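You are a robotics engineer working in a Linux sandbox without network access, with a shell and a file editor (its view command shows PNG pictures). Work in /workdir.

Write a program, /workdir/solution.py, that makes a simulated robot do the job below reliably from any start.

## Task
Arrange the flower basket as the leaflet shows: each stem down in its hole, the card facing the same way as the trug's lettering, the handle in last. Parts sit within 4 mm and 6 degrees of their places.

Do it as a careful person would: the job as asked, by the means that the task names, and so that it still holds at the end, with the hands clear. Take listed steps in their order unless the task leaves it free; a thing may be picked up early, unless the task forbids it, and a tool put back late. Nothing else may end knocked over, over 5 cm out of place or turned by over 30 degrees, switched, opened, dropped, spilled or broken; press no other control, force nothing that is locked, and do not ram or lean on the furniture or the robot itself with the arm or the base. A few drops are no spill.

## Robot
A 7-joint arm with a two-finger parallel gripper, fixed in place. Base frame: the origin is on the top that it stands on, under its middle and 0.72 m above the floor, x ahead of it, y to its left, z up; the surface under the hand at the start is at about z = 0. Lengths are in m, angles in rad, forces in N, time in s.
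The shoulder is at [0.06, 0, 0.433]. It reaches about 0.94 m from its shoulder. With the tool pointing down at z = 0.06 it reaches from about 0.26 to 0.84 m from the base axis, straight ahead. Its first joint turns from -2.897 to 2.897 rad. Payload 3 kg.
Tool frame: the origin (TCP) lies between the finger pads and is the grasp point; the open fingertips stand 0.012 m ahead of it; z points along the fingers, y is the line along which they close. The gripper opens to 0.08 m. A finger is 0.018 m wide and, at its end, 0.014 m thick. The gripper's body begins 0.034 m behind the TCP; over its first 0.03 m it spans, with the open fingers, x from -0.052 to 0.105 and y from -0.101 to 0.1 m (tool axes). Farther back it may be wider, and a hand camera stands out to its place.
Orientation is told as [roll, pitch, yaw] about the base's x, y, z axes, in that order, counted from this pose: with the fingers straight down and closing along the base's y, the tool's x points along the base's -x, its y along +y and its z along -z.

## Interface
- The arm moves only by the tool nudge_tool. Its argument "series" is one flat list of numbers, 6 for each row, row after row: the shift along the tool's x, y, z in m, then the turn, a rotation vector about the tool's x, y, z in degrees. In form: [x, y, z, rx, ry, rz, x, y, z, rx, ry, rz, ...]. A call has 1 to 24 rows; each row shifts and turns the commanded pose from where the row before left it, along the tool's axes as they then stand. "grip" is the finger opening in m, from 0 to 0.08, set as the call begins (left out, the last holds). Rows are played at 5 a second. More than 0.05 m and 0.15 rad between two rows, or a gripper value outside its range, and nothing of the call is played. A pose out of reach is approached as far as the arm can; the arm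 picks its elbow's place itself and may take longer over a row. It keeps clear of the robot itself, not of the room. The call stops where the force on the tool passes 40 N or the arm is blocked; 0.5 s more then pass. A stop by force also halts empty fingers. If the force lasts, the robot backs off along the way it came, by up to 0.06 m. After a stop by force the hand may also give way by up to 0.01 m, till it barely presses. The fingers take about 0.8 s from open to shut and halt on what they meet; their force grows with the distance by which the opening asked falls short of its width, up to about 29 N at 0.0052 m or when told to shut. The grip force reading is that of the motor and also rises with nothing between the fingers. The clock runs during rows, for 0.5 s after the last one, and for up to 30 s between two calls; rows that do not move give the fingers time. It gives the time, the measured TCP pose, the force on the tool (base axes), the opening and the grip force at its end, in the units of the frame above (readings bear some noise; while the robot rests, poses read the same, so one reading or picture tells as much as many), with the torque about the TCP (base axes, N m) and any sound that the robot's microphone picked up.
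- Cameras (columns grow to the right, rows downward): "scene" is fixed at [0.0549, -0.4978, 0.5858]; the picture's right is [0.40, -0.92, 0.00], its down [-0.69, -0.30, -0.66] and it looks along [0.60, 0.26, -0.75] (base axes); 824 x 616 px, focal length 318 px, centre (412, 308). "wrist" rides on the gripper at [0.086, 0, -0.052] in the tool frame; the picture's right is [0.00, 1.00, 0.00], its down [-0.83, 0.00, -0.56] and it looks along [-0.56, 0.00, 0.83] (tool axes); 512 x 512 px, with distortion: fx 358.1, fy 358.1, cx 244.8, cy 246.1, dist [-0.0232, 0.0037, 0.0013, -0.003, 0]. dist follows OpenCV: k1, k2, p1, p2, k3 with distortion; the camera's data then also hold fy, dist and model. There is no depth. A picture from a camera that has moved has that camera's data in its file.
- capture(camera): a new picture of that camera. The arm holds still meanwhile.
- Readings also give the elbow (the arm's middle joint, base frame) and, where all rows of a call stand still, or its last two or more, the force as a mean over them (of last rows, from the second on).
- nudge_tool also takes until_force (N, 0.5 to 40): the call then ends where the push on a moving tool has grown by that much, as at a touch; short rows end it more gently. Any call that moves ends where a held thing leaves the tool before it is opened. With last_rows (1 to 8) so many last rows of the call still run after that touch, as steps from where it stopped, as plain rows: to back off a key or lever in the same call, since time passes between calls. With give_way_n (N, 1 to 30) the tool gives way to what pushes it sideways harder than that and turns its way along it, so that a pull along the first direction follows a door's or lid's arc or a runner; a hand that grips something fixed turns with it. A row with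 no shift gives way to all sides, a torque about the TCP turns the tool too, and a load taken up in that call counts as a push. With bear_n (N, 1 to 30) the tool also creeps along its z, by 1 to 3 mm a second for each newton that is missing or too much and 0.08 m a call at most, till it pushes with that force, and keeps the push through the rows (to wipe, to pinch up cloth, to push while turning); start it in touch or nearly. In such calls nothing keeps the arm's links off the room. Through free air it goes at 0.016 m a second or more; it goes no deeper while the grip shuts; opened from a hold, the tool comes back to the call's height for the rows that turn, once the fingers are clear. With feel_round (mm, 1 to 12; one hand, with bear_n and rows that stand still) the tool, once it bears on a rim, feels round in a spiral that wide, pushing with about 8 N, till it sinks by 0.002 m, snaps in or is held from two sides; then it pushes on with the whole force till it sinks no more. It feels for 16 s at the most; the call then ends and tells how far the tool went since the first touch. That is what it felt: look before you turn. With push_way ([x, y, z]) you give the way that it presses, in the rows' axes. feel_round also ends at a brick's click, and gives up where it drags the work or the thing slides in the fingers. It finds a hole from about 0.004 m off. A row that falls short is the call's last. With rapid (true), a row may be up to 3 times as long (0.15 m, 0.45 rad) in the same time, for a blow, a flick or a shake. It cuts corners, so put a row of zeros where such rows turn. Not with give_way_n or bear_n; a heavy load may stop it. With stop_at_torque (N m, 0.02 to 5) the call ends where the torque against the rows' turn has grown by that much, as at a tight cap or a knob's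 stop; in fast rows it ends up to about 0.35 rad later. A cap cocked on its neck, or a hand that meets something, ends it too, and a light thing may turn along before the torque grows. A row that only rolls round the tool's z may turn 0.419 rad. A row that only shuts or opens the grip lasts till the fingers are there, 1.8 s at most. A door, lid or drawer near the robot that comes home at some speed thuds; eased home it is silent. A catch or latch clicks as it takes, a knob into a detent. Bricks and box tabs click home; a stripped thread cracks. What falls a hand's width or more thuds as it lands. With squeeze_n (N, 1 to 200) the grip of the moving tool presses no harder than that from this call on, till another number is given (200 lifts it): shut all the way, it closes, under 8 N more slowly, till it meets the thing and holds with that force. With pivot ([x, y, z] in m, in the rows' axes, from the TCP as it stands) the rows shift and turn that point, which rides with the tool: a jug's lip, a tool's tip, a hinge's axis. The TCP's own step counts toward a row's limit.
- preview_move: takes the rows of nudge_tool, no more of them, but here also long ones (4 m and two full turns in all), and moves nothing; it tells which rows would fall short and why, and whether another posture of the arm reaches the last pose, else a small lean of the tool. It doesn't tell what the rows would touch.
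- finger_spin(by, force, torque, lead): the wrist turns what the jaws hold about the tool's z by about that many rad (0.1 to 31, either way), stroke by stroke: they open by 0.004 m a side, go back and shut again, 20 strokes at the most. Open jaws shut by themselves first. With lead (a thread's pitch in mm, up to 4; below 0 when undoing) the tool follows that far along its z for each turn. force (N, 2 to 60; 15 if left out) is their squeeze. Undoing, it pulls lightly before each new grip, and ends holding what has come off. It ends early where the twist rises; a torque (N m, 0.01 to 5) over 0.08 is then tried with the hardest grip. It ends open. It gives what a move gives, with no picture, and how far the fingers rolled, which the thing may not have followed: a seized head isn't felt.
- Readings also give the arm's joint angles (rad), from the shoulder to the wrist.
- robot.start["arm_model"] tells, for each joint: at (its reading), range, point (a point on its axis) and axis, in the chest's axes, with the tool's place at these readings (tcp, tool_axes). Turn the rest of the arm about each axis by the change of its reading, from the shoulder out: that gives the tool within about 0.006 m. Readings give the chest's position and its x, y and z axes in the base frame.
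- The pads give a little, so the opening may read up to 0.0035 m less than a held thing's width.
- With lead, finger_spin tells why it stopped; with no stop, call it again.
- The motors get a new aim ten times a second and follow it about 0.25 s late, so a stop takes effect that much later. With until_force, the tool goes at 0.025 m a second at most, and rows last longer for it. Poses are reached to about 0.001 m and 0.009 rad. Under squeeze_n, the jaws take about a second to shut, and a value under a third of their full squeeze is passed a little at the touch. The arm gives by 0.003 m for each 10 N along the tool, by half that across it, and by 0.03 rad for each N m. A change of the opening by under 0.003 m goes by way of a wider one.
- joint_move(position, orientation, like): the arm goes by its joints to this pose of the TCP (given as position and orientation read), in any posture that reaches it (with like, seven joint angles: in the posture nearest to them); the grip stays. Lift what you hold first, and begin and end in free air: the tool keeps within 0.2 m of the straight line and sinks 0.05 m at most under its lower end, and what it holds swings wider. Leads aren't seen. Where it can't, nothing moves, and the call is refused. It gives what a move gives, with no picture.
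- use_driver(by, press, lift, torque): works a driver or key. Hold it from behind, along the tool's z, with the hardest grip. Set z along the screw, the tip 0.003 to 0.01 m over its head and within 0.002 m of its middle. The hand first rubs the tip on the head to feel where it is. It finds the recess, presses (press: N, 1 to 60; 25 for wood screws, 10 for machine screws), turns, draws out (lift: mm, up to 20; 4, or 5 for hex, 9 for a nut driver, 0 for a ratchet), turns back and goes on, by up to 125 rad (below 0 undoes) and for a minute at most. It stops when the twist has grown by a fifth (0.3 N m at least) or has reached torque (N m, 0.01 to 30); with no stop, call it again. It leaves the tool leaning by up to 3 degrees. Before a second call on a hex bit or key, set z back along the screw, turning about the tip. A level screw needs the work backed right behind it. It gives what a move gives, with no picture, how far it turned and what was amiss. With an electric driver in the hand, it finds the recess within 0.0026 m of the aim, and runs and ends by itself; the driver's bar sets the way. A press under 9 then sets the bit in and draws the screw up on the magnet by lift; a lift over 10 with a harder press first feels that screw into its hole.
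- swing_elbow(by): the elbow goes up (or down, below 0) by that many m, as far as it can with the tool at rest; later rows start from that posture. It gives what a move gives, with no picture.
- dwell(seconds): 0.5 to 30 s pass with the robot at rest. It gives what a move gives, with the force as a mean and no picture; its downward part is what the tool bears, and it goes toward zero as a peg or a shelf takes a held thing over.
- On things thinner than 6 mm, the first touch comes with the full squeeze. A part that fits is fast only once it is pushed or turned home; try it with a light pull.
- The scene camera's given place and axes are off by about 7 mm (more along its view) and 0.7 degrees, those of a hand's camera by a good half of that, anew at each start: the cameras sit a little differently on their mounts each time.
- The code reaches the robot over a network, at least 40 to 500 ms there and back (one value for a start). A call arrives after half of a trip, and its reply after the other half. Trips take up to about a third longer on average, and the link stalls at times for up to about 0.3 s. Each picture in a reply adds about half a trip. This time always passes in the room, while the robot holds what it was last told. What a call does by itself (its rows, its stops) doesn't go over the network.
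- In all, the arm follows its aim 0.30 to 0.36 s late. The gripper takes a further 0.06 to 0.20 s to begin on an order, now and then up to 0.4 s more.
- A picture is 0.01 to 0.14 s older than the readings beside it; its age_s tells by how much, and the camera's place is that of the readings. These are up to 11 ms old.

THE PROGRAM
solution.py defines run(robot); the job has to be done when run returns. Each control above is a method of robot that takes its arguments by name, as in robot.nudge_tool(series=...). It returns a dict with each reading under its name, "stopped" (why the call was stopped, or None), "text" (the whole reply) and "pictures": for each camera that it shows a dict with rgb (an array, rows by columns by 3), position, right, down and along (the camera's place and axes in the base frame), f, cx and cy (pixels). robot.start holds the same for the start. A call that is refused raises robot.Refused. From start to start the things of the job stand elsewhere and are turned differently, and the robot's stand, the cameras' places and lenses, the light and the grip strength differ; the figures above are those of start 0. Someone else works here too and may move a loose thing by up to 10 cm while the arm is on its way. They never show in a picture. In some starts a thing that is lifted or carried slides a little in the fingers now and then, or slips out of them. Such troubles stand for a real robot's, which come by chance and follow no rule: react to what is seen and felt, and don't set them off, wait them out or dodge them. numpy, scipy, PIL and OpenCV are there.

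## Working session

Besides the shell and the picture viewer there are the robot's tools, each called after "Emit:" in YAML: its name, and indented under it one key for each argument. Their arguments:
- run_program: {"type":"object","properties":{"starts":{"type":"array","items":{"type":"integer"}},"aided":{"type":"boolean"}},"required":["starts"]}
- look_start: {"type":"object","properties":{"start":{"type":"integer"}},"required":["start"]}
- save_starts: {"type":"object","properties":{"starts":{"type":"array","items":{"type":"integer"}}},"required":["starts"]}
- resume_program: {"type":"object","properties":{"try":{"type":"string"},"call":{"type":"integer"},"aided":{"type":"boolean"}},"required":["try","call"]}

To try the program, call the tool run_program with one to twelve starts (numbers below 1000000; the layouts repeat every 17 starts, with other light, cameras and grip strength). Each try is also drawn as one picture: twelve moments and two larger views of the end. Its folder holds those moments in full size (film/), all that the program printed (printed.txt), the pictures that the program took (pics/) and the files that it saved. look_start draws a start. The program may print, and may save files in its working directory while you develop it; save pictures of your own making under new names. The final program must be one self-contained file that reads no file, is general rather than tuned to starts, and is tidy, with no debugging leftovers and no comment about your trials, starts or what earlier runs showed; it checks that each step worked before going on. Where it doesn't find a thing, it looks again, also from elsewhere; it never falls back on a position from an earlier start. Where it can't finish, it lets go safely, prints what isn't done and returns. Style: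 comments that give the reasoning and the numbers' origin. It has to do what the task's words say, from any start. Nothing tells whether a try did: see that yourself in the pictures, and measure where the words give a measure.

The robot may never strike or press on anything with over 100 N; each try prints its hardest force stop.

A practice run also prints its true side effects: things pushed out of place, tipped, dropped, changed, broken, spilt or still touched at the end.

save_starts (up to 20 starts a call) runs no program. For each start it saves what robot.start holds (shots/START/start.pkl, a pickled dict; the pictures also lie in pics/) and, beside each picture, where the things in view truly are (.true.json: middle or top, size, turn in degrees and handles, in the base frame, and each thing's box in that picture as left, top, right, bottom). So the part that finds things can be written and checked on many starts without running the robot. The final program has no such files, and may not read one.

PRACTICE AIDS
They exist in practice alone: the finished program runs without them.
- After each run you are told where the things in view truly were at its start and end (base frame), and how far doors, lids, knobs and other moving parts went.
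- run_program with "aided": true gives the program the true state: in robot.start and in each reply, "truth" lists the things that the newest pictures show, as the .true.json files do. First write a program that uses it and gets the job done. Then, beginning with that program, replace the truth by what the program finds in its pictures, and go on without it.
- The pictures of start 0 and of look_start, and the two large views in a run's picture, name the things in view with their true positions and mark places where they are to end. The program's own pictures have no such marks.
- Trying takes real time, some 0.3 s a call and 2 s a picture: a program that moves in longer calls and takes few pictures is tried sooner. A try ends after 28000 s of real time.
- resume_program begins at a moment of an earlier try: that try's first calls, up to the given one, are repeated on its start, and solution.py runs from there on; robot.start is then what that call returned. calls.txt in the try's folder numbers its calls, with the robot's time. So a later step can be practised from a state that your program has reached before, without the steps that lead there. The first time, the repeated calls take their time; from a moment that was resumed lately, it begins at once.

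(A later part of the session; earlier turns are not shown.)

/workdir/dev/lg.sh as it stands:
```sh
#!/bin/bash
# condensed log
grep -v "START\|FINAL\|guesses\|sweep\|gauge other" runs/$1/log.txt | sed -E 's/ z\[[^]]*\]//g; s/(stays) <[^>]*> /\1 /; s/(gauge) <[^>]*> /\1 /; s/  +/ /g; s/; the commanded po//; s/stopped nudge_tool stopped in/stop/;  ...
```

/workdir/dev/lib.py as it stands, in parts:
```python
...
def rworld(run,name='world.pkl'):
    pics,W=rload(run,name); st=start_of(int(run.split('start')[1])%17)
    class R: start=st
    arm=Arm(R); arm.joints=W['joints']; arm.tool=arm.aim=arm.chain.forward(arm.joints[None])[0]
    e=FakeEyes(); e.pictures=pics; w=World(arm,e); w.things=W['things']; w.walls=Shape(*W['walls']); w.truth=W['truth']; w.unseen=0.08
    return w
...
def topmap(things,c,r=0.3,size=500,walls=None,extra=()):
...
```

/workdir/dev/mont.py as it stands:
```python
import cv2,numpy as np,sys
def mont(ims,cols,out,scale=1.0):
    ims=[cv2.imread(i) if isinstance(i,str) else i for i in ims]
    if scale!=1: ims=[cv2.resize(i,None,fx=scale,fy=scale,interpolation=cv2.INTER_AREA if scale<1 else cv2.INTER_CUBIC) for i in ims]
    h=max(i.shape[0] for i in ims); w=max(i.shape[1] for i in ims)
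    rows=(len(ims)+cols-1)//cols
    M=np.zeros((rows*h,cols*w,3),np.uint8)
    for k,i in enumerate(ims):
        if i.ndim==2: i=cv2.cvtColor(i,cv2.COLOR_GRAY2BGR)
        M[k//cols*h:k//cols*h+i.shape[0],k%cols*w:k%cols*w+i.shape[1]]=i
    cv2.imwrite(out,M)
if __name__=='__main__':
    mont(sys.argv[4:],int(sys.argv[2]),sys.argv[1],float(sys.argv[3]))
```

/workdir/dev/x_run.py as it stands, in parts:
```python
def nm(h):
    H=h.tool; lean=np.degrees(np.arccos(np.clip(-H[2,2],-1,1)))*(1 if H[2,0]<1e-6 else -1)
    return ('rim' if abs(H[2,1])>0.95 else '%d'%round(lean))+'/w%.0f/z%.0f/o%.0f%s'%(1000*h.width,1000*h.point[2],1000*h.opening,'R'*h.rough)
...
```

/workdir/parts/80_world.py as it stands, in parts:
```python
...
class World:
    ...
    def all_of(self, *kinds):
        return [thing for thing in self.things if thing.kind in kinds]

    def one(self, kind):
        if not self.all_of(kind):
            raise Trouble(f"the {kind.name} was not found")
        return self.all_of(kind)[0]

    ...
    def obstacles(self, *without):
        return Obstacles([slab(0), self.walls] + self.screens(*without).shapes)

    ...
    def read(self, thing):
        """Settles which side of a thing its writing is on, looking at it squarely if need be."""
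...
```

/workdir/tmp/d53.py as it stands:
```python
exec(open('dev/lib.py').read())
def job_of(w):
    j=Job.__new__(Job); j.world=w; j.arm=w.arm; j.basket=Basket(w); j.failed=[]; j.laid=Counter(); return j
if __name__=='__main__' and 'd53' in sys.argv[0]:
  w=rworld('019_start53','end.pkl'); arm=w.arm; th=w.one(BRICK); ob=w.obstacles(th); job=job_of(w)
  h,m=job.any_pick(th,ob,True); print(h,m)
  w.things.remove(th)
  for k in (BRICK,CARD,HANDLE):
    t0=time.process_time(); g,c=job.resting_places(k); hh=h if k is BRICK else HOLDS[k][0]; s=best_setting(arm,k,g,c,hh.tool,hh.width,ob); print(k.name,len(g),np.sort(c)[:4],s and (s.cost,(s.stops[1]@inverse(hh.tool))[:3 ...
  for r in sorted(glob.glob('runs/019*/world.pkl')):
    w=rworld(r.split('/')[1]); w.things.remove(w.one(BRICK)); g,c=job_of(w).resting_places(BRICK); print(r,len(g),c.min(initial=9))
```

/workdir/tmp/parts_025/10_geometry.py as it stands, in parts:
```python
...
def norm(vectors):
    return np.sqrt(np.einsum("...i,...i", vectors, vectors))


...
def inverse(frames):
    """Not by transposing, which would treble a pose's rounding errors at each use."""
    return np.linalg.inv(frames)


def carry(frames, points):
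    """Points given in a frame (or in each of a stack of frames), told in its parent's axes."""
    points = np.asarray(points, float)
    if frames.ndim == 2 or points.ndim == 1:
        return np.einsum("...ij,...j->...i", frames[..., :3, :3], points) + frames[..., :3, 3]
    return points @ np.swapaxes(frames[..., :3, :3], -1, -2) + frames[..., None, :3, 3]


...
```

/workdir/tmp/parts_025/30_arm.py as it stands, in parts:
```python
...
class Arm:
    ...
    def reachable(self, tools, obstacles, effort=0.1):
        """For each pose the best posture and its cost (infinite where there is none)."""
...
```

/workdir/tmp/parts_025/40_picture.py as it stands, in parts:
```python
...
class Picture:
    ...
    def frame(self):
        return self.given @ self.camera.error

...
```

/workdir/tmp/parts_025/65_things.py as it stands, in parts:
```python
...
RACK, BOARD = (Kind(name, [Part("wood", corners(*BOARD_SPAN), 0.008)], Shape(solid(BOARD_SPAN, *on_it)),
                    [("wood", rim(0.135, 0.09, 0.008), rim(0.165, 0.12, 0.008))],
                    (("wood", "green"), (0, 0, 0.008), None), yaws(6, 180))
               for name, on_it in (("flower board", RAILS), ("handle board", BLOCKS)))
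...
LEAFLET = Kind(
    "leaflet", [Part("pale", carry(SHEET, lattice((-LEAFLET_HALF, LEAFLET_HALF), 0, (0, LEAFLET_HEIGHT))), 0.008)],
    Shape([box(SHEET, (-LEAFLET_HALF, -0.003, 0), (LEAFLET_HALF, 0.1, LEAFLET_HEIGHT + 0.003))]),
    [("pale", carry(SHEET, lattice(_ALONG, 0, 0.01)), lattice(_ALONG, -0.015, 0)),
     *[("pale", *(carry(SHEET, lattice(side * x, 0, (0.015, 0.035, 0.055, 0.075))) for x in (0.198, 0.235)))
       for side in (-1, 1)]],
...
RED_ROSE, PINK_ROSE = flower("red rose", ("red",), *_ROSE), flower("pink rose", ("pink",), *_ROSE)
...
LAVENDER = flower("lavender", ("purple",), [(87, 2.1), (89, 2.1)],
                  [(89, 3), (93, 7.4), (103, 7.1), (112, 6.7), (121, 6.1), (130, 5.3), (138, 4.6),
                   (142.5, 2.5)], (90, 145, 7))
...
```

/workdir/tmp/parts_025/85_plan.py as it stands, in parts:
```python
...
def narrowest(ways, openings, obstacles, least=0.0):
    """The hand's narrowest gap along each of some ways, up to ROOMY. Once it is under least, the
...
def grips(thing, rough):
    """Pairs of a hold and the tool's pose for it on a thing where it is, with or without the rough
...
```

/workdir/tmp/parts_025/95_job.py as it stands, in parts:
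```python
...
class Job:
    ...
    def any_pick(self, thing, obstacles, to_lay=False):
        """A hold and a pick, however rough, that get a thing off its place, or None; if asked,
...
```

```bash
cd /workdir; cat parts/30_arm.py; sed -n 1,60p parts/20_clearance.py
```

```text
# ---------------------------------------------------------------------------------------------
# The arm: its kinematics, ways between poses, and the calls that move it.
# ---------------------------------------------------------------------------------------------

OPEN = 0.08
FULL, GENTLE = 200, 4  # squeezes: all that the motor gives (29 N), and some 100 times a flower's weight
SWING_ROOMS = (0.025, 0.012)  # to leave round a long move: as a rule, and in a tight corner
# Straight moves from a pose: their length, the posture after them, and the poses at their ends.
Way = namedtuple("Way", "length joints stops")


class Chain:
    """Forward and inverse kinematics from the arm model that the robot gives."""

    SPARE = 0.06  # rad to keep from a joint's ends; the model is good to about 0.01 rad
    # The robot refuses joint moves with the elbow folded or the upper arm back farther than this,
    # and, with a load, with the wrist bent less than this.
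    FOLDED, BACK, BENT = 2.7, -0.85, 0.2

    def __init__(self, start):
        model = start["arm_model"]
        chest = pose(start["chest position"], np.transpose(start["chest axes"]))
        self.rest = np.array(model["at"])
        self.low, self.high = np.transpose(model["range"])
        # The easy range keeps off the joints' ends, and off the straight wrist, where two axes line up.
        self.easy = self.low + 0.45, self.high - 0.45
        self.easy[0][5] = 0.35
        self.axes = unit(np.array(model["axis"]) @ chest[:3, :3].T)
        self.points = carry(chest, model["point"])
        self.tool = chest @ pose(model["tcp"], np.transpose(model["tool_axes"]))
        self.crosses = np.cross(np.eye(3), self.axes[:, None])
        # Balls round the links, each with the joint it rides on: upper arm, elbow, forearm,
        # wrist. The forearm's flat half and the wrist's cap lie on the right of the arm.
        shoulder, upper, elbow, wrist = self.points[1:5]
        left, along = self.axes[5], self.axes[4]
        self.links = [(2, rod((shoulder + upper) / 2, upper, 0.07)),
                      (3, rod(elbow - 0.05 * self.axes[3], elbow + 0.05 * self.axes[3], 0.07)),
                      (4, rod(wrist - 0.33 * along, wrist - 0.2 * along, 0.065)),
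                      (4, rod(wrist - 0.2 * along - 0.05 * left, wrist - 0.08 * left, 0.045)),
                      (5, rod(wrist - 0.07 * left, wrist, 0.058))]

    def motions(self, joints):
        """How each link has moved from the model's posture: n x 7 poses."""
        angle = (joints - self.rest)[..., None, None]
        rotation = np.eye(3) + np.sin(angle) * self.crosses \
            + (1 - np.cos(angle)) * (self.crosses @ self.crosses)
        result = pose(self.points - (rotation @ self.points[..., None])[..., 0], rotation)
        for joint in range(1, 7):
            result[:, joint] = result[:, joint - 1] @ result[:, joint]
        return result

    def forward(self, joints):
        return self.motions(joints)[:, 6] @ self.tool

    def link_balls(self, joints):
        moved = self.motions(joints)
        middles = np.concatenate([carry(moved[:, j], balls[:, :3]) for j, balls in self.links], 1)
        return middles, np.concatenate([balls[:, 3] for _, balls in self.links])

    def strain(self, joints):
        """A cost that is low for postures with the elbow up and all joints in their easy range."""
        return 6 * norm(joints - np.clip(joints, *self.easy)) ** 2 \
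            + 0.12 * joints[..., 2] ** 2 + 0.04 * joints[..., 4] ** 2 \
            + 2 * np.maximum(0.7 - joints[..., 3], 0) + 2 * np.maximum(self.BACK - joints[..., 1], 0)

    def solve(self, joints, tools, rounds, ease=0.0):
        """Damped least-squares steps toward the tool poses, and whether each got there. With
        ease the elbow also swings to less strain; without, it moves least, as the robot's does.
        A joint that begins nearer to its end than it should be may stay there."""
        low, high = np.minimum(self.low + self.SPARE, joints), np.maximum(self.high - self.SPARE, joints)
        beyond, stuck = (joints < self.low + self.SPARE) | (joints > self.high - self.SPARE), False
        for _ in range(rounds):
            moved = self.motions(joints)
            now = moved[:, 6] @ self.tool
            axes = (moved[..., :3, :3] @ self.axes[..., None])[..., 0]
            points = (moved[..., :3, :3] @ self.points[..., None])[..., 0] + moved[..., :3, 3]
            # Turns count as the shift they cause 0.3 m away.
            columns = np.concatenate([np.cross(axes, now[:, None, :3, 3] - points), 0.3 * axes], -1)
            columns[stuck] = 0
            turn = turn_of(tools[:, :3, :3] @ np.swapaxes(now[:, :3, :3], 1, 2))
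            error = np.concatenate([tools[:, :3, 3] - now[:, :3, 3], 0.3 * turn], -1)
            wish = ease * (3 * (np.clip(joints, *self.easy) - joints) - joints * (0, 0, 0.12, 0, 0.04, 0, 0))
            rows = np.swapaxes(columns, 1, 2)
            damping = (2e-5 + 0.05 * (error ** 2).sum(-1))[:, None, None] * np.eye(6)
            wanted = error[..., None] - rows @ wish[..., None]
            step = wish + (columns @ np.linalg.solve(rows @ columns + damping, wanted))[..., 0]
            step /= np.maximum(np.abs(step).max(-1, keepdims=True) / 0.5, 1)
            joints = np.clip(joints + step, low, high)
            stuck = beyond & ((joints == low) | (joints == high))
        length, angle = gap_between(self.forward(joints), tools)
        return joints, (length < 0.0015) & (angle < 0.01)

    def postures(self, tools, now):
        """Postures for each tool pose, from several first guesses: n x guesses x 7, and which hold."""
        shapes = np.array([(0, 0.2, 0, 2.2, 0, 0.8, 0), (0.6, 0.3, -0.7, 2.2, 1.2, 1.0, 0),
                           (-0.6, 0.3, 0.7, 2.2, -1.2, 1.0, 0), (0.9, 0.6, -1.2, 2.3, -1.3, 0.8, 0),
                           (-0.9, 0.6, 1.2, 2.3, 1.3, 0.8, 0)])
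        wrist = carry(tools, (0.0, 0.0, -0.2)) - self.points[0]
        guess = np.tile(shapes, (len(tools), 1, 1))
        guess[..., 0] += np.arctan2(wrist[:, 1], wrist[:, 0])[:, None]
        guess = np.concatenate([guess, np.tile(now, (len(tools), 1, 1))], 1).reshape(-1, 7)
        goals = np.repeat(tools, len(shapes) + 1, 0)
        # The last joint starts at the roll that fits best, taken within its range.
        left = np.swapaxes(self.forward(guess)[:, :3, :3], 1, 2) @ goals[:, :3, :3]
        roll = guess[:, 6] + np.arctan2(left[:, 1, 0] - left[:, 0, 1], left[:, 0, 0] + left[:, 1, 1])
        middle = (self.low[6] + self.high[6]) / 2
        guess[:, 6] = (roll - middle + np.pi) % (2 * np.pi) - np.pi + middle
        guess = np.clip(guess, self.low + self.SPARE, self.high - self.SPARE)
        joints, _ = self.solve(guess, goals, 22, ease=0.35)
        joints, good = self.solve(joints, goals, 5)
        return joints.reshape(len(tools), -1, 7), good.reshape(len(tools), -1)

    def track(self, joints, way):
        """The postures along a row of close poses, or None if the arm cannot follow it."""
        result, joints = [], joints[None]
        for tool in way:
            after, good = self.solve(joints, tool[None], 3)
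            if not good[0] or np.abs(after - joints).max() > 0.45:
                return None
            joints = after
            result.append(joints[0])
        return np.array(result)


class Arm:
    """The robot, with its last readings and the pose that it was last told."""

    def __init__(self, robot):
        self.robot, self.chain = robot, Chain(robot.start)
        self.load = NO_BALLS  # what the hand holds, in the tool's axes
        self.refused = np.zeros((0, 7))  # the postures between which the robot would not swing
        self.chance = np.random.default_rng(0)
        self._read(robot.start)
        self.aim, self.opening = self.tool, self.width

    def _read(self, reply):
        rotation = Rotation.from_euler("xyz", reply["orientation"]).as_matrix() @ TOOL_DOWN
        self.tool = pose(reply["position"], rotation)
        self.joints = np.array(reply["joint angles"])
        self.width, self.force = reply["grip_width"], np.array(reply["wrist_force"])
        self.stopped = reply["stopped"]

    # -- Calls ---------------------------------------------------------------------------------

    def _play(self, way, rest=1, **options):
        """Plays close poses as rows, then rests; tells whether the tool got there unhindered."""
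        way = np.concatenate([way, np.repeat(way[-1:], rest, 0)])
        for first in range(0, len(way), 24):
            part = way[first:first + 24]
            steps = inverse(np.concatenate([self.aim[None], part[:-1]])) @ part
            rows = np.column_stack([steps[:, :3, 3], np.degrees(turn_of(steps[:, :3, :3]))])
            self._read(self.robot.nudge_tool(series=rows.round(6).ravel().tolist(), **options))
            self.aim = part[-1]
            if self.stopped:
                break
        length, angle = gap_between(self.aim, self.tool)
        if self.stopped or length > 0.006 or angle > 0.04:
            self.aim = self.tool
            return False
        return True

    def line(self, *stops, step=0.035, **options):
        """Goes straight from stop to stop at step m a row (a row lasts 0.2 s)."""
        corners = [self.aim, *stops]
        turn = min(0.13, 4 * step)
        return self._play(np.concatenate([straight(a, b, step, turn)
                                          for a, b in zip(corners, corners[1:])]), **options)

    def shift(self, offset, **options):
        return self.line(shifted(self.aim, offset), **options)

    def trim(self, goal, point):
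        """Brings the tool to goal, as judged at a point that rides with it. Joint friction leaves
        about 0.7 mm after any move, and a full correction overshoots, so it makes 70 % at a time."""
        for _ in range(4):
            at = carry(self.tool, point)
            shift, turn = carry(goal, point) - at, turn_of(goal[:3, :3] @ self.tool[:3, :3].T)
            if norm(shift * (1, 1, 0.5)) < 0.0004 and norm(turn) < 0.004:
                break
            self.line(pose(at + 0.7 * shift, spin(0.7 * turn)) @ pose(-at) @ self.aim)

    def grip(self, opening, squeeze=FULL):
        """Sets the opening and waits for the fingers; returns the width that they then read."""
        self.opening = float(np.clip(opening, 0, OPEN))
        for _ in range(1 if squeeze == FULL else 5):  # they shut slowly for a gentle squeeze
            before = self.width
            self._play(self.aim[None], rest=0, grip=self.opening, squeeze_n=squeeze)
            if abs(self.width - before) < 0.001:
                break
        return self.width

    def swing(self, joints, tool):
        """Goes by the joints to a pose; tells whether it got there in the posture asked."""
        with warnings.catch_warnings(action="ignore"):  # at a pitch of 90 degrees any roll will do
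            angles = Rotation.from_matrix(tool[:3, :3] @ TOOL_DOWN).as_euler("xyz")
        try:
            self._read(self.robot.joint_move(position=tool[:3, 3].tolist(),
                                             orientation=angles.tolist(), like=joints.tolist()))
        except self.robot.Refused:
            self.stopped = None
            self.refused = np.vstack([self.refused, self.joints, joints])
            return False
        arrived = not self.stopped and gap_between(tool, self.tool)[0] < 0.006
        self.aim = tool if arrived else self.tool
        return arrived

    # -- Ways ----------------------------------------------------------------------------------

    def body_gap(self, joints, obstacles):
        """What is left between the arm's links and the obstacles, beyond the room they need."""
        middles, radii = self.chain.link_balls(joints)
        others = Obstacles(shape for shape in obstacles.shapes if shape is not STAND)
        gap = (others.point_gap(middles) - radii).min(1) - ARM_ROOM
        # Only the forearm and the wrist can swing down to the stand.
        far = len(self.chain.links[0][1]) + len(self.chain.links[1][1])
        to_stand = (Obstacles([STAND]).point_gap(middles[:, far:]) - radii[far:]).min(1)
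        return np.minimum(gap, to_stand)

    def shuns(self, joints):
        """Whether a posture is no good for a swing to begin or end in."""
        return joints[3] > Chain.FOLDED or joints[1] < Chain.BACK \
            or len(self.load) > 0 and joints[5] < Chain.BENT \
            or (np.abs(self.refused - joints).max(1) < 0.12).any()

    def _gaps(self, tools, joints, obstacles):
        hand = hand_boxes(max(self.opening, self.width))
        return np.minimum.reduce([obstacles.hand_gap(tools, hand), self.body_gap(joints, obstacles),
                                  obstacles.load_gap(tools, self.load)])

    def _straight_way(self, joints, start, end, obstacles, room):
        """The posture after a straight move that keeps room from the obstacles, else None.
        Near an end that is itself closer than that, the move only has to come no closer."""
        way = np.concatenate([start[None], straight(start, end, 0.015, 0.08)])
        from_start, to_end = (norm(way[:, :3, 3] - each[:3, 3]) for each in (start, end))

        def keeps_off(gaps):
            need = np.minimum(min(gaps[0], 0.001) + 0.06 * from_start, min(gaps[-1], 0.001) + 0.06 * to_end)
            return (gaps >= np.minimum(need.clip(max=max(gaps[0], gaps[-1])) - 0.001, room)).all()

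        if not keeps_off(obstacles.hand_gap(way, hand_boxes(max(self.opening, self.width)))) \
                or not keeps_off(obstacles.load_gap(way, self.load)):
            return None
        postures = self.chain.track(joints, way)
        return postures[-1] if postures is not None and keeps_off(self.body_gap(postures, obstacles)) else None

    def _swing_clear(self, start, end, obstacles, room):
        count = int(np.abs(end - start).max() / (2 * room)) + 2  # a link's end goes up to 0.9 m a rad
        postures = np.linspace(start, end, count)
        return all(self._gaps(self.chain.forward(part), part, obstacles).min() > room
                   for part in (postures[len(postures) // 9::len(postures) // 4 + 1], postures))

    def _legs(self, start, end):
        """A swing as legs. The robot refuses one that strays 0.2 m from the line or dips 0.05 m,
        so those are split."""
        tools = self.chain.forward(np.linspace(start, end, 21))
        places = tools[:, :3, 3]
        if norm(places - np.linspace(places[0], places[-1], 21)).max() < 0.13 \
                and places[:, 2].min() > min(places[0, 2], places[-1, 2]) - 0.03:
            return [(end, tools[-1])]
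        return self._legs(start, (start + end) / 2) + self._legs((start + end) / 2, end)

    def holding(self, width, load):
        """The arm as it would be with another opening and load, to plan with."""
        other = copy.copy(self)
        other.opening, other.width, other.load = width, width, load
        return other

    def exits(self, joints, tool, obstacles, room=SWING_ROOMS[0]):
        """Yields the Ways to free air that lie straight from a pose, nearest first. Up is tried
        first, then back, then aslant."""
        inward = unit((self.chain.points[0] - tool[:3, 3]) * (1, 1, 0))
        inward *= np.clip(4 * norm((tool[:3, 3] - self.chain.points[0])[:2]) - 1.8, -0.4, 0.6)
        ways = unit([UP, UP - 0.4 * tool[:3, 2], UP + inward, -tool[:3, 2], *cone(0.6, 1.1, count=8)])
        hand = hand_boxes(max(self.opening, self.width))
        for length in (0.0, 0.07, 0.14, 0.22, 0.32):
            ends = shifted(tool, length * ways[:None if length else 1])
            ends = ends[np.minimum(obstacles.hand_gap(ends, hand), obstacles.load_gap(ends, self.load)) > room + 0.002]
            for end in ends:
                after = self._straight_way(joints, tool, end, obstacles, 0.008)
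                if after is not None and self._gaps(end[None], after[None], obstacles)[0] > room + 0.002:
                    yield Way(length, after, [tool, end] if length else [tool])
                    break

    def _detours(self, obstacles, room):
        """Ways to free air with a bend in them, for where the arm has none that is straight."""
        found = []
        for length, way in itertools.product((0.03, 0.07, 0.14), cone(0, 0.7, 1.5, count=6)):
            bend = shifted(self.aim, length * way)
            joints = self._straight_way(self.joints, self.aim, bend, obstacles, 0.002)
            if joints is not None and len(found) < 3 and self._gaps(bend[None], joints[None], obstacles) \
                    > min(self._gaps(self.aim[None], self.joints[None], obstacles), 0.002) - 0.001:
                found += [Way(length + out.length, out.joints, [self.aim, *out.stops])
                          for out in itertools.islice(self.exits(joints, bend, obstacles, room), 1)]
        return found

    def lowest(self, tool):
        """The height of the lowest point of the hand and its load at a pose."""
        middles, halves, _ = hand_boxes(max(self.opening, self.width))
        return tool[2, 3] + min((middles @ tool[2, :3] - halves @ np.abs(tool[2, :3])).min(),
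                                (self.load[:, :3] @ tool[2, :3] - self.load[:, 3]).min(initial=0))

    def withdraw(self, obstacles, height=0.0):
        """Goes straight out to free air, and on up, if it can, till the hand is well over a height."""
        _, joints, stops = next(self.exits(self.joints, self.aim, obstacles), (0, self.joints, [self.aim]))
        end, lack = stops[-1], height + 0.04 - self.lowest(stops[-1])
        for rise in np.array([1, 0.6, 0.3] if lack > 0.005 and height else []) * lack:
            after = self._straight_way(joints, end, shifted(end, rise * UP), obstacles, 0.012)
            if after is not None and self.chain.strain(after) < self.chain.strain(joints) + 0.4 \
                    and self._gaps(shifted(end, rise * UP)[None], after[None], obstacles)[0] > 0.027:
                stops.append(shifted(end, rise * UP))
                break
        if len(stops) > 1:
            self.line(*stops[1:], step=0.025)

    def _branches(self, tree, other, obstacles, room):
        """Yields new Ways for a tree of them, roomiest first. Each goes on from the nearest one's
        end toward one of the other tree's ends, or toward a posture with the hand high."""
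        ends, theirs = (np.array([way.joints for way in each]) for each in (tree, other))
        aims = np.concatenate([each[self.chance.integers(len(each), size=16)] for each in (ends, theirs)])
        aims[::2, 1:6] = -0.1, 0, 2, 0, 1.2
        aims += self.chance.normal(0, 0.4, aims.shape)
        nearest = norm(aims[:, None] - ends).argmin(1)
        steps = np.clip(aims, self.chain.low + 0.2, self.chain.high - 0.2) - ends[nearest]
        steps *= self.chance.uniform(0.15, 0.7, (len(aims), 1)) / np.abs(steps).max(1, keepdims=True)
        tools = self.chain.forward(ends[nearest] + steps)
        gaps = self._gaps(tools, ends[nearest] + steps, obstacles)
        for index in cheapest(np.where(gaps > room, -gaps, np.inf))[:8]:
            length, joints, stops = tree[nearest[index]]
            after = self._straight_way(joints, stops[-1], tools[index], obstacles, room)
            if after is not None and self._gaps(tools[index][None], after[None], obstacles)[0] > room:
                yield Way(length + 0.2, after, stops + [tools[index]])

    def _meetings(self, trees, obstacles, room):
        """Yields pairs of Ways, one from each of two trees, with clear air between their ends. When
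        the first ones are used up, the trees grow toward each other by turns."""
        pairs = sorted(itertools.product(*trees), key=lambda pair: pair[0].length + pair[1].length)
        for side in (0, 1) * 15 * all(trees):
            yield from ((out, into) for out, into in pairs if self._swing_clear(out.joints, into.joints, obstacles, room))
            new, other = list(self._branches(trees[side], trees[1 - side], obstacles, room)), trees[1 - side]
            trees[side] += new
            pairs = [(way, meets)[::1 - 2 * side] for way in new[:4] for meets in sorted(
                other, key=lambda each: norm(each.joints - way.joints) + 2 * self.shuns(each.joints))[:2]]

    def route(self, joints, tool, obstacles, onward=(), strain=0.3):
        """Legs to a pose, each a posture and the pose to swing to, or None and the poses to go
        straight through; None if there is no way. Without a swing the arm picks its own posture,
        which must add no more than some strain, and serve for the onward poses too."""

        def serves(stops, room):
            after = self.joints
            for start, end in zip(stops, stops[1:]):
                after = self._straight_way(after, start, end, obstacles, room)
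                if after is None:
                    return False
            note("rows", after)
            return self.chain.strain(after) < self.chain.strain(joints) + strain \
                and self.follows(after, [tool, *onward], obstacles) is not None

        length, angle = gap_between(self.aim, tool)
        if length < 0.35 and angle < 1.7 and serves([self.aim, tool], 0.012):
            return [(None, [tool])]
        for room in SWING_ROOMS:
            trees = [list(self.exits(*each, obstacles, room)) for each in ((self.joints, self.aim), (joints, tool))]
            trees[0], tries = trees[0] or self._detours(obstacles, room), 12
            for out, into in self._meetings(trees, obstacles, room):
                if not self.shuns(out.joints) and not self.shuns(into.joints) \
                        and self.follows(into.joints, [*into.stops[::-1], *onward], obstacles) is not None:
                    legs = self._legs(out.joints, into.joints)[:-1] + [(into.joints, into.stops[-1])]
                    return [(None, out.stops[1:]), *legs, (None, into.stops[-2::-1])]
                count = int(np.abs(into.joints - out.joints).max() / 0.3) + 2
                stops = [*out.stops, *self.chain.forward(np.linspace(out.joints, into.joints, count))[1:-1], *into.stops[::-1]]
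                tries -= 1
                if tries >= 0 and serves(stops, 0.008):
                    return [(None, stops[1:])]
        return None

    def follows(self, joints, stops, obstacles):
        """The posture after going straight through some stops with the links clear, else None."""
        way = [stops[0][None]] + [straight(a, b, 0.02, 0.1) for a, b in zip(stops, stops[1:])]
        postures = self.chain.track(joints, np.concatenate(way))
        return postures[-1] if postures is not None and self.body_gap(postures, obstacles).min() > 0 else None

    def go(self, joints, stops, obstacles, attempts):
        """Goes to the first of some stops, in a posture from which it can follow the rest; tells
        whether it got there. The robot refuses a swing that comes near anything, itself too, by a
        measure of its own; another way is then sought. A stop ends the move."""
        for attempt in range(attempts):
            legs = self.route(joints, stops[0], obstacles, stops[1:], strain=0.3 + 0.5 * attempt)
            if legs is None:
                note("no route", self.joints, joints)
                if attempt:
                    break
                continue
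            arrived = all(not to or self.line(*to) if posture is None else self.swing(posture, to) for posture, to in legs)
            note("went", [len(to) if p is None else "S" for p, to in legs], arrived, self.joints)
            if arrived and self.follows(self.joints, stops, obstacles) is not None:
                return True
            if self.stopped:
                break
        return False

    def reachable(self, tools, obstacles, effort=0.1):
        """For each pose the best posture and its cost (infinite where there is none)."""
        joints, good = self.chain.postures(tools, self.joints)
        cost = self.chain.strain(joints) + effort * np.abs(joints - self.joints).max(-1)
        gap = np.full(good.shape, -1.0)
        gap[good] = self.body_gap(joints[good], obstacles)
        cost = np.where(gap > 0, cost + 20 * np.maximum(0.02 - gap, 0), np.inf)
        best = cost.argmin(1)
        return joints[np.arange(len(tools)), best], cost.min(1)

    def go_to_any(self, tools, costs, obstacles, height):
        """Goes to the cheapest of some poses that is clear, within reach and over a height, if
        there is one. It keeps over that height on the way too, unless it cannot rise to it."""
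        wider = Obstacles(obstacles.shapes + [slab(height)])
        self.withdraw(obstacles, height)
        on_the_way = wider if self.lowest(self.aim) > height + 0.03 else obstacles
        gap = np.minimum(wider.hand_gap(tools, hand_boxes(max(self.opening, self.width))),
                         wider.load_gap(tools, self.load))
        costs = np.where(gap > 0.015, costs + 10 * np.maximum(0.03 - gap, 0), np.inf)
        order = cheapest(costs)

        def choices():
            for first in range(0, min(len(order), 400), 80):
                batch = order[first:first + 80]
                joints, strain = self.reachable(tools[batch], wider)
                yield from ((joints[best], tools[batch[best]]) for best in cheapest(costs[batch] + strain)[:2])

        return any(self.go(joints, [tool], on_the_way, 2) for joints, tool in itertools.islice(choices(), 3))

# ---------------------------------------------------------------------------------------------
# Clearance. Things are boxes and balls; the hand is boxes along its own axes, the arm balls.
# ---------------------------------------------------------------------------------------------

NO_BALLS = np.zeros((0, 4))
Shape = namedtuple("Shape", "boxes balls", defaults=((), NO_BALLS))


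def box(frame, low, high):
    """The box between two corners given in frame, as its middle's pose and its half sizes."""
    low, high = np.asarray(low, float), np.asarray(high, float)
    return frame @ pose((low + high) / 2), np.abs(high - low) / 2


def rod(start, end, radius):
    """A round bar as a row of balls (x, y, z, radius), a radius apart."""
    count = int(np.ceil(norm(np.subtract(end, start)) / radius)) + 1
    return np.column_stack([np.linspace(start, end, count), np.full(count, radius)])


def bounds(balls):
    """The middle and the radius of one ball round them all."""
    middle = balls[:, :3].mean(0)
    return middle, (norm(balls[:, :3] - middle) + balls[:, 3]).max()


def carry_balls(frame, balls):
    return np.column_stack([carry(frame, balls[:, :3]), balls[:, 3]])


# The hand as (low corner, high corner, room to leave), in the tool's axes. The spans are the
# data sheet's, split into parts as the scene camera shows them. The arm tracks to 1 mm and
# 0.01 rad, so the room grows from 1.5 mm at the fingers to 10 mm at the wrist.
HAND_PARTS = (
    ((-0.023, -0.102, -0.060), (0.023, 0.102, -0.034), 0.004),   # body, finger side
    ((-0.032, -0.104, -0.125), (0.032, 0.104, -0.060), 0.006),   # body, flange side, cable
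    ((-0.053, -0.020, -0.082), (-0.020, 0.020, -0.042), 0.004),  # box on its back
    ((0.074, -0.014, -0.082), (0.110, 0.014, -0.044), 0.004),    # camera
    ((0.020, -0.007, -0.100), (0.080, 0.007, -0.064), 0.004),    # camera's boom
    ((-0.046, -0.097, -0.150), (0.046, 0.046, -0.098), 0.008),   # last link with its buttons
    ((-0.046, -0.046, -0.260), (0.046, 0.046, -0.150), 0.010),   # wrist
)
# A finger as (half width, thickness, from z, to z): it thickens toward its root.
FINGER_PARTS = ((0.009, 0.0145, -0.009, 0.012), (0.010, 0.021, -0.020, -0.009),
                (0.0105, 0.027, -0.036, -0.020))
FINGER_ROOM = 0.0015
ARM_ROOM = 0.015
# The robot's own stand, as the scene camera shows it: foot, plate, the base's back, mast, and
# the base's round column.
STAND = Shape([box(np.eye(4), (-0.140, -0.125, 0.00), (0.125, 0.140, 0.07)),
               box(np.eye(4), (-0.200, -0.140, 0.07), (0.153, 0.218, 0.10)),
               box(np.eye(4), (-0.100, -0.097, 0.10), (0.050, 0.097, 0.20)),
               box(np.eye(4), (-0.190, 0.130, 0.10), (-0.110, 0.210, 1.20))],
              np.linspace((0.06, 0, 0.11, 0.078), (0.06, 0, 0.45, 0.06), 12))


def slab(height):
    """All that is under a height."""
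    return Shape([box(np.eye(4), (-3, -3, -1), (3, 3, height))])
```

```bash
cd /workdir; grep -H "MISHAP.*slipped out" runs/01[4-9]*/log.txt runs/02*/log.txt | cut -c6-100; ls runs/025_start77/pics | grep -A12 "^23[0-9]" | grep png | head; sed -n '/^23[4-9] /p' runs/025_start77/calls.txt | cut -c1-250
```

```text
014_start35/log.txt:[176|426|127] MISHAP the card slipped out
015_start11/log.txt:[45|123|21] MISHAP the card slipped out
015_start12/log.txt:[58|153|30] MISHAP the handle slipped out
016_start0/log.txt:[10|17|4] MISHAP the red rose slipped out 0.0195 4
016_start0/log.txt:[104|211|33] MISHAP the red rose slipped out 0.017 6
016_start0/log.txt:[150|303|46] MISHAP the pink rose slipped out 0.0195 4
016_start1/log.txt:[32|64|8] MISHAP the pink rose slipped out 0.0195 8
016_start11/log.txt:[32|75|9] MISHAP the pink rose slipped out 0.0195 4
016_start11/log.txt:[111|256|29] MISHAP the pink rose slipped out 0.017 6
016_start3/log.txt:[71|163|20] MISHAP the red rose slipped out 0.0195 4
016_start3/log.txt:[112|254|32] MISHAP the red rose slipped out 0.0195 8
016_start4/log.txt:[148|313|38] MISHAP the pink rose slipped out 0.015 14
016_start5/log.txt:[35|76|11] MISHAP the red rose slipped out 0.0195 4
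016_start7/log.txt:[38|81|11] MISHAP the red rose slipped out 0.0195 8
016_start7/log.txt:[58|115|16] MISHAP the red rose slipped out 0.015 8
016_start7/log.txt:[79|154|21] MISHAP the red rose slipped out 0.017 6
016_start7/log.txt:[119|227|31] MISHAP the red rose slipped out 0.0195 4
016_start7/log.txt:[154|295|39] MISHAP the red rose slipped out 0.0195 8
017_start38/log.txt:[470|1077|195] MISHAP the daisy slipped out
017_start48/log.txt:[309|727|149] MISHAP the red rose slipped out
017_start49/log.txt:[179|437|149] MISHAP the pink rose slipped out
017_start50/log.txt:[412|916|211] MISHAP the daisy slipped out
018_start5/log.txt:[36|78|15] MISHAP the pink rose slipped out 200
019_start51/log.txt:[325|663|136] MISHAP the card slipped out
019_start54/log.txt:[108|310|215] MISHAP the brick slipped out
025_start76/log.txt:[94|182|30] MISHAP the brick slipped out
025_start76/log.txt:[167|352|57] MISHAP the pink rose slipped out
025_start77/log.txt:[170|446|96] MISHAP the card slipped out
025_start81/log.txt:[237|500|56] MISHAP the red rose slipped out
230_wrist.png
233_wrist.png
247_wrist.png
249_wrist.png
252_wrist.png
261_wrist.png
272_wrist.png
274_wrist.png
234 612.6 s capture
235 616.0 s nudge_tool
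236 618.4 s nudge_tool
237 620.9 s nudge_tool
238 622.6 s nudge_tool
239 624.4 s nudge_tool
```

```bash
cd /workdir; cat dev/x_run.py dev/x_exp.py dev/mk.sh; wc -c dev/x_cache.py; cut -c1-200 dev/x_cache.py | head -20; cut -c1-220 dev/x_log.py; ls dev
```

```text
def nm(h):
    H=h.tool; lean=np.degrees(np.arccos(np.clip(-H[2,2],-1,1)))*(1 if H[2,0]<1e-6 else -1)
    return ('rim' if abs(H[2,1])>0.95 else '%d'%round(lean))+'/w%.0f/z%.0f/o%.0f%s'%(1000*h.width,1000*h.point[2],1000*h.opening,'R'*h.rough)
def _key(start): return '%.4f %.4f %.3f'%(start['position'][0],start['position'][1],start['pictures']['wrist']['f'])
def run(robot):
    robot=_Spy(robot); job=Job(robot); world=job.world
    try:
        C=_pickle.loads(_CACHE).get(_key(robot.start)) if '_CACHE' in globals() else None
        if C:
            K={k.name:k for k in (*PARTS,TRUG,RACK,BOARD,LEAFLET)}
            world.things=[Thing(K[n],np.array(f)) for n,f in C['things']]; world.walls=Shape([(np.array(a),np.array(b)) for a,b in C['walls']]); world.unseen=0.08
            job.eyes.wrist.error=np.array(C['error']); job.eyes.wrist.balance=np.array(C['balance'])
        else:
            world.survey(); _dump(world,'world.pkl')
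        for t in world.things: note('START',t)
        job.build()
    except Exception as e: note(_tb.format_exc()); print('EXC',repr(e)[:100])
    try: job.finish()
    except Exception as e: note(_tb.format_exc()); print('EXC2',repr(e)[:100])
    for t in world.things: note('FINAL',t)
    note('cpu',_time.process_time())
    print('undone',len(job.basket.undone()) if world.all_of(TRUG) else 12,'cpu %.0f'%_time.process_time(),'calls',_S['calls'])
    _dump(world,'end.pkl')

_adv=Job.advance
def _adv2(self,slot):
    if STEPS.index(slot)>1: raise Trouble('exp end')
    return _adv(self,slot)
Job.advance=_adv2
Job.save_hemmed_in=lambda s:None
#!/bin/bash
# usage: mk.sh [extra files]  -> solution.py from parts + extras
cd /workdir; cat parts/*.py "$@" > solution.py; python3 -c "import ast;ast.parse(open('solution.py').read())" && wc -l solution.py
174410 dev/x_cache.py

_CACHE=b'\x80\x04\x95\xb0\xf7\x00\x00\x00\x00\x00\x00}\x94(\x8c\x150.4576 0.3223 358.100\x94}\x94(\x8c\x06things\x94]\x94(\x8c\x04trug\x94]\x94(]\x94(G\xbf\xe5\x94\xf2L\xd6\xa08G?\xe7\xa0t\xf4\x82\xff


# ---- development only ----
import pickle as _pickle, time as _time, traceback as _tb
np.set_printoptions(suppress=True,precision=4,linewidth=200)
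_LOG=open('log.txt','w'); _S=dict(t=0.0,truth=[],calls=0,pics=[],cap=2300)
_MID={'trug':(0,0,.025),'brick':(0,0,.029),'flower board':(0,0,.017),'handle board':(0,0,.018),'leaflet':(0,.0965,.133),'handle':(0,0,.101),'card':(0,0,.037),'red rose':(0,0,.036),'pink rose':(0,0,.036),'daisy':(0,0,.054
_KEY={'handle':'cane','red rose':'red ch','pink rose':'pink ch','daisy':'daisy','sunflower':'sunfl','lavender':'lavender'}
def _vs(th):
    n=th.kind.name; c=carry(th.frame,_MID[n]); L=[t for t in _S['truth'] if _KEY.get(n,n) in t['name']]
    s='<%s %s z%s'%(n,np.round(c,3),np.round(th.frame[:3,2],2))
    if L:
        t=min(L,key=lambda t:norm(c-t['centre'])); e=1000*(c-t['centre'])
        s+=' err%s'%np.round(e,1) if norm(e)<40 else ' FALSE?'
        s+=' dtilt%.0f'%(np.degrees(np.arccos(np.clip(th.frame[2,2],-1,1)))-t.get('tilt',0))
        if n in('trug','brick','card','handle','leaflet') or 'board' in n: s+=' dyaw%.1f'%((np.degrees(yaw_of(th.frame))-t['yaw']+180)%360-180)
    return s+'>'
def note(*words):
    def f(w):
        if isinstance(w,Thing): return _vs(w)
        if isinstance(w,(float,np.floating)): return '%.3g'%w
        return str(w)
    print('[%d|%.0f|%.0f]'%(_S['calls'],_S['t'],_time.process_time()),*map(f,words),file=_LOG,flush=True)
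class _Spy:
    def __init__(s,robot): s.r=robot; s.Refused=robot.Refused; s.start=robot.start; s._take(robot.start)
    def _take(s,o):
        _S['t']=o.get('time',_S['t']) or _S['t']
        new=o.get('truth') or []
        names=[t['name'] for t in new]
        old=[u for u in _S['truth'] if u['name'] not in names or ('chenille' in u['name'] and 'sunfl' not in u['name'] and names.count(u['name'])<2 and all(t['name']!=u['name'] or norm(np.subtract(t['centre'],u['centre']
        _S['truth']=list(new)+old[:40]
    def __getattr__(s,name):
        def call(**k):
            _S['calls']+=1
            if _S['t']>_S['cap'] or _time.process_time()>1500: _S['cap']+=40; raise Trouble('dev cap')
            try: o=getattr(s.r,name)(**k)
            except s.r.Refused as e:
                note('REFUSED',name,str(e)[:150],{a:np.round(b,3) for a,b in k.items() if a!='series'}); raise
            s._take(o)
            if name=='joint_move' and np.abs(np.subtract(o['joint angles'],k['like'])).max()>0.15: note('  POSTURE off',np.round(np.subtract(o['joint angles'],k['like']),2))
            if o.get('stopped'): note('  stopped',name,str(o['stopped'])[:90],o.get('wrist_force'))
            if o.get('sound') or 'thud' in o.get('text',''): note('  SOUND',[l for l in o.get('text','').split('\n') if 'thud' in l or 'sound' in l])
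            return o
        return call
_snap=Eyes.shoot
def _snap2(self):
    p=_snap(self); p.call=_S['calls']; _S['pics'].append(dict(call=p.call,tool=self.arm.tool,width=self.arm.width,joints=self.arm.joints,truth=_S['truth'],held=self.held)); return p
Eyes.shoot=_snap2
def _dump(world,name):
    _pickle.dump(dict(things=[(t.kind.name,t.frame) for t in world.things],walls=tuple(world.walls),error=world.eyes.wrist.error,balance=world.eyes.wrist.balance,pics=_S['pics'],truth=_S['truth'],joints=world.arm.joints,
TR.pkl
base.py
cal.pkl
ed.py
fin.py
found.pkl
lg.sh
lib.py
mk.sh
mkcache.py
mont.py
o1.py
o2.py
o3.py
t_big.py
t_cal.py
t_diag.py
t_dry.py
t_gauge.py
t_gauge2.py
t_gauge3.py
t_h1.py
t_handle.py
t_map.py
t_parts.py
t_plan.py
t_prof.py
t_route.py
t_s1.py
t_search.py
t_stays.py
t_table.py
x_cache.py
x_census.py
x_exp.py
x_log.py
x_phys.py
x_run.py
x_survey.py
```

```bash
cd /workdir; cat > tmp/h2.py <<'E'
exec(open('/workdir/dev/lib.py').read())
d='/workdir/runs/025_start77/pics/'
ims=[cv2.imread(d+f'{n}_wrist.png') for n in (210,218,233,258)]
ims=[i for i in ims if i is not None]
print(sorted(os.listdir(d))[-110::2])
mont(ims,4,'/workdir/tmp/a.png')
E
python3 tmp/h2.py
```

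```text
['115_wrist.json', '119_wrist.json', '122_wrist.json', '125_wrist.json', '130_wrist.json', '134_wrist.json', '136_wrist.json', '139_wrist.json', '142_wrist.json', '145_wrist.json', '147_wrist.json', '155_wrist.json', '164_wrist.json', '166_wrist.json', '178_wrist.json', '180_wrist.json', '186_wrist.json', '210_wrist.json', '212_wrist.json', '214_wrist.json', '220_wrist.json', '223_wrist.json', '227_wrist.json', '230_wrist.json', '233_wrist.json', '247_wrist.json', '249_wrist.json', '252_wrist.json', '261_wrist.json', '272_wrist.json', '274_wrist.json', '278_wrist.json', '287_wrist.json', '289_wrist.json', '294_wrist.json', '297_wrist.json', '301_wrist.json', '304_wrist.json', '314_wrist.json', '316_wrist.json', '320_wrist.json', '324_wrist.json', '327_wrist.json', '330_wrist.json', '333_wrist.json', '335_wrist.json', '337_wrist.json', '339_wrist.json', '341_wrist.json', '343_wrist.json', '345_wrist.json', '347_wrist.json', '350_wrist.json', '352_wrist.json', '354_wrist.json'][ WARN:0@0.638] global loadsave.cpp:275 findDecoder imread_('/workdir/runs/025_start77/pics/218_wrist.png'): can't open/read file: check file path/integrity
[ WARN:0@0.646] global loadsave.cpp:275 findDecoder imread_('/workdir/runs/025_start77/pics/258_wrist.png'): can't open/read file: check file path/integrity
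```

```bash
cd /workdir; export OMP_NUM_THREADS=1; cat tmp/d60.py | head -30; grep -n "def job_of" -A8 tmp/d53.py; dev/lg.sh 025_start83 175 | grep "START\|PLAN\|LAY" | head -32; cat parts/75_room.py
```

```text
exec(open('tmp/d53.py').read())
exec(open('/workdir/dev/x_run.py').read().split('def _key')[0])
w=rworld('024_start60'); arm=w.arm; th=w.one(BRICK); ob=w.obstacles(th); job=job_of(w)
print(inverse(w.one(BOARD).frame)@th.frame)
for v in (0,1):
    t0=time.process_time(); p=job.transfer(th,STEPS[0],v); print(p and (p[0],nm(p[1]),p[1].point,p[2].joints),time.process_time()-t0)
h,m=job.any_pick(th,ob,True); print(nm(h),h.point,m.cost,m.joints,m.stops[1][:3,2])
cv2.imwrite('tmp/v1.png',topmap(w.things,(0.25,-0.15),0.3,500,extra=[handshape(m.stops[1],0.08)]))
2:def job_of(w):
3-    j=Job.__new__(Job); j.world=w; j.arm=w.arm; j.basket=Basket(w); j.failed=[]; j.laid=Counter(); return j
4-if __name__=='__main__' and 'd53' in sys.argv[0]:
5-  w=rworld('019_start53','end.pkl'); arm=w.arm; th=w.one(BRICK); ob=w.obstacles(th); job=job_of(w)
6-  h,m=job.any_pick(th,ob,True); print(h,m)
7-  w.things.remove(th)
8-  for k in (BRICK,CARD,HANDLE):
9-    t0=time.process_time(); g,c=job.resting_places(k); hh=h if k is BRICK else HOLDS[k][0]; s=best_setting(arm,k,g,c,hh.tool,hh.width,ob); print(k.name,len(g),np.sort(c)[:4],s and (s.cost,(s.stops[1]@inverse(hh.tool))[:3,2:]),time.process_time()-t0)
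10-  for r in sorted(glob.glob('runs/019*/world.pkl')):
[134|286|43] PLAN brick in the trug 1.14 <brick [0.271 0.028 0.037] err[ 1. -0.4 -0. ] dtilt0 dyaw-0.1> 0/w54/z54/o80
[159|356|48] PLAN card in hole 3 of the front row 0.531 <card [0.386 0.042 0.045] err[ 0.5 -0.6 -0. ] dtilt-2 dyaw-0.3> 9/w40/z66/o58
[187|419|51] PLAN pink rose in hole 2 of the front row inf None None
[187|419|52] LAY ANEW <pink rose [0.38 0.424 0.015] err[0.4 0.5 0.2] dtilt-0> rim/w26/z59/o42R 2.84
[209|469|55] PLAN pink rose in hole 2 of the front row 0.743 <pink rose [0.056 0.465 0.015] err[ 0.6 -0.1 -0. ] dtilt0> 45/w30/z63/o46
[232|517|56] PLAN pink rose in hole 4 of the front row inf None None
[232|517|58] PLAN pink rose in hole 4 of the front row inf None None
[237|532|63] PLAN pink rose in hole 4 of the front row inf None None
[237|532|65] PLAN pink rose in hole 4 of the front row inf None None
[241|544|69] PLAN pink rose in hole 4 of the front row inf None None
[241|544|71] PLAN pink rose in hole 4 of the front row inf None None
[245|556|76] PLAN pink rose in hole 4 of the front row inf None None
[245|556|78] PLAN pink rose in hole 4 of the front row inf None None
[249|568|82] PLAN pink rose in hole 4 of the front row inf None None
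[249|568|84] PLAN pink rose in hole 4 of the front row inf None None
[253|581|89] PLAN pink rose in hole 4 of the front row inf None None
[253|581|91] PLAN pink rose in hole 4 of the front row inf None None
[257|593|96] PLAN pink rose in hole 4 of the front row inf None None
[257|593|98] PLAN pink rose in hole 4 of the front row inf None None
[261|606|102] PLAN pink rose in hole 4 of the front row inf None None
[261|606|104] PLAN pink rose in hole 4 of the front row inf None None
[265|617|108] PLAN pink rose in hole 4 of the front row inf None None
[265|617|110] PLAN pink rose in hole 4 of the front row inf None None
[269|630|115] PLAN pink rose in hole 4 of the front row inf None None
[269|630|118] PLAN pink rose in hole 4 of the front row inf None None


# ---------------------------------------------------------------------------------------------
# The room: the walls, and the table next door.
# ---------------------------------------------------------------------------------------------

SKEW = 0.07  # rad by which the leaflet may stand askew of the walls


def beyond(frame, half, height):
    """All that lies past a line along frame's x, on its +y side. The line's direction is unsure,
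    so it bends inward from half a length either side of the origin."""
    return [box(frame @ flat_pose(side * half, 0, -side * SKEW), (-3, 0, -1), (3, 1, height))
            for side in (-1, 1)]


def table_side(pictures, frame, first):
    """Walks outward along frame's y, from first on, till the table's grey ends or no picture shows
    more of it. Returns how far that is, and whether something coloured lies beyond."""
    offsets = np.arange(first - 0.02, first + 0.9, 0.01)
    places = carry(frame, lattice(np.linspace(-0.3, 0.3, 31), offsets, 0)).reshape(31, -1, 3)
    steps, tints, count = (np.zeros((31, len(offsets) - 4)) for _ in range(3))
    for picture in pictures:
        pixels = picture.pixels(places)
        shades, seen = np.log(picture.sample(picture.balanced(), pixels) + 1e-3), picture.shows(pixels)
        both = seen[:, 4:] & seen[:, :-4]
        steps += both * (shades[:, 4:] - shades[:, :-4]).max(-1)
        tints += both * np.ptp(shades[:, 4:], axis=-1)
        count += both
    # Over 40 mm the table's own shade changes by under 10 %; wall and wood are brighter by 25 %.
    edge, shown = steps > 0.2 * count + 1e-9, (count > 0).sum(0)
    ends = (edge.sum(0) > 0.6 * shown) | (shown < 8)
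    end = ends.argmax() if ends.any() else len(ends) - 1
    coloured = (tints > 0.3 * count + 1e-9)[:, end:end + 5].sum() > 0.4 * shown[end:end + 5].sum()
    return offsets[end + 2], coloured


def room(leaflet, inside, pictures):
    """The leaflet stands against the back wall. Past each side of the table there is either
    another wall or, if it is coloured, a table with things up to 60 mm high on it."""
    boxes = beyond(leaflet @ pose((0, LEAFLET_DEPTH, 0)), 0.1, 2)
    for side in (-1, 1):
        frame = leaflet @ flat_pose(0, -0.15, side * np.pi / 2)
        first = carry(inverse(frame), inside)[:, 1].max()
        offset, coloured = table_side(pictures, frame, first + 0.01)
        boxes += beyond(frame @ pose((0, offset, 0)), 0.1, 0.06 if coloured else 2)
    return Shape(boxes)
```

View /workdir/runs/025_start83/pics/000_scene.png

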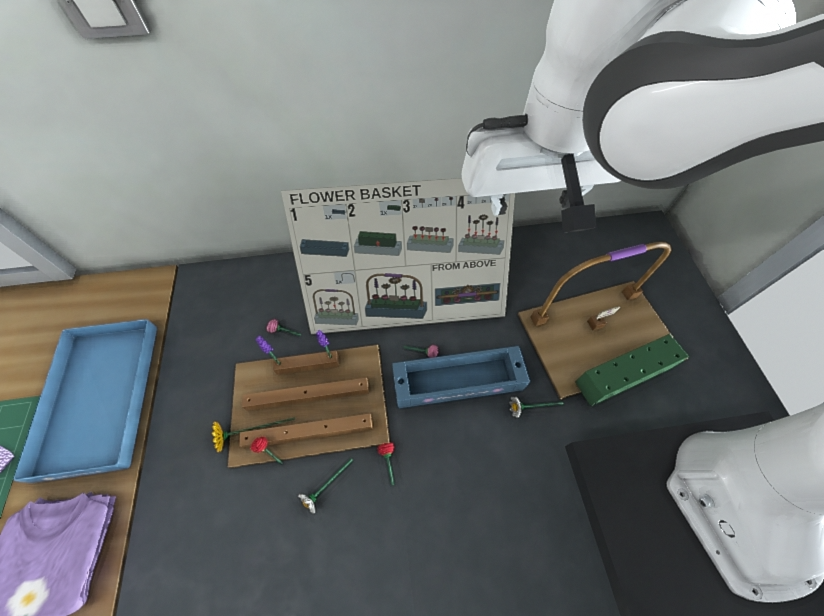

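```bash
cd /workdir; export OMP_NUM_THREADS=1; cat > tmp/h3.py <<'E'
exec(open('tmp/d53.py').read())
exec(open('/workdir/dev/x_run.py').read().split('def _key')[0])
w=rworld('025_start83'); arm=w.arm; job=job_of(w)
th=max(w.all_of(PINK_ROSE),key=lambda t:norm(t.anchor)); print(th.frame[:3,2:],th.anchor,norm(th.anchor))
L=w.one(LEAFLET); print('in leaflet',carry(inverse(L.frame),[th.frame[:3,3],th.anchor]))
lav=w.all_of(LAVENDER)
for name,wo in (('none',[]),('lav',lav),('lav+rack',lav+[w.one(RACK)]),('leaf',[L]),('leaf+lav',[L]+lav),('all',w.things)):
    ob=w.obstacles(th,*wo); pairs=grips(th,True); tools=np.array([t for _,t in pairs]); g=narrowest([tools],[h.opening for h,_ in pairs],ob)
    ok=g>0; j,c=arm.reachable(tools[ok],ob,0) if ok.any() else (0,np.array([]))
    f=job.any_pick(th,ob); print(name,len(pairs),ok.sum(),np.isfinite(c).sum(),f and (nm(f[0]),f[1].cost,f[1].joints,f[1].stops[1][:3,2]))
cv2.imwrite('tmp/v1.png',topmap(w.things,th.anchor,0.3,500,walls=w.walls))
E
python3 -W ignore tmp/h3.py
```

```text
[[0.3787 0.4572]
 [0.8932 0.6707]
 [0.2425 0.0015]] [0.4806 0.7259 0.0165] 0.8707388755250473
in leaflet [[-0.2393 -0.002   0.0015]
 [-0.2953  0.0192  0.0165]]
none 178 0 0 None
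lav 178 0 0 None
lav+rack 178 2 2 ('-96/w26/z59/o42R', np.float64(6.604487774197423), array([ 1.2381,  1.2683, -0.3038,  1.0813,  0.6448,  0.5242,  1.8075]), array([ 0.1118,  0.3307, -0.9371]))
leaf 178 0 0 None
leaf+lav 178 32 23 ('105/w30/z63/o46R', np.float64(1.4995345873163153), array([ 0.9965,  1.2264,  0.0664,  1.236 ,  0.1003,  0.1801, -0.2604]), array([ 0.1895,  0.4469, -0.8743]))
all 178 66 51 ('105/w30/z63/o46R', np.float64(1.44792644902889), array([ 0.9965,  1.2264,  0.0664,  1.236 ,  0.1003,  0.1801, -0.2604]), array([ 0.1895,  0.4469, -0.8743]))
```

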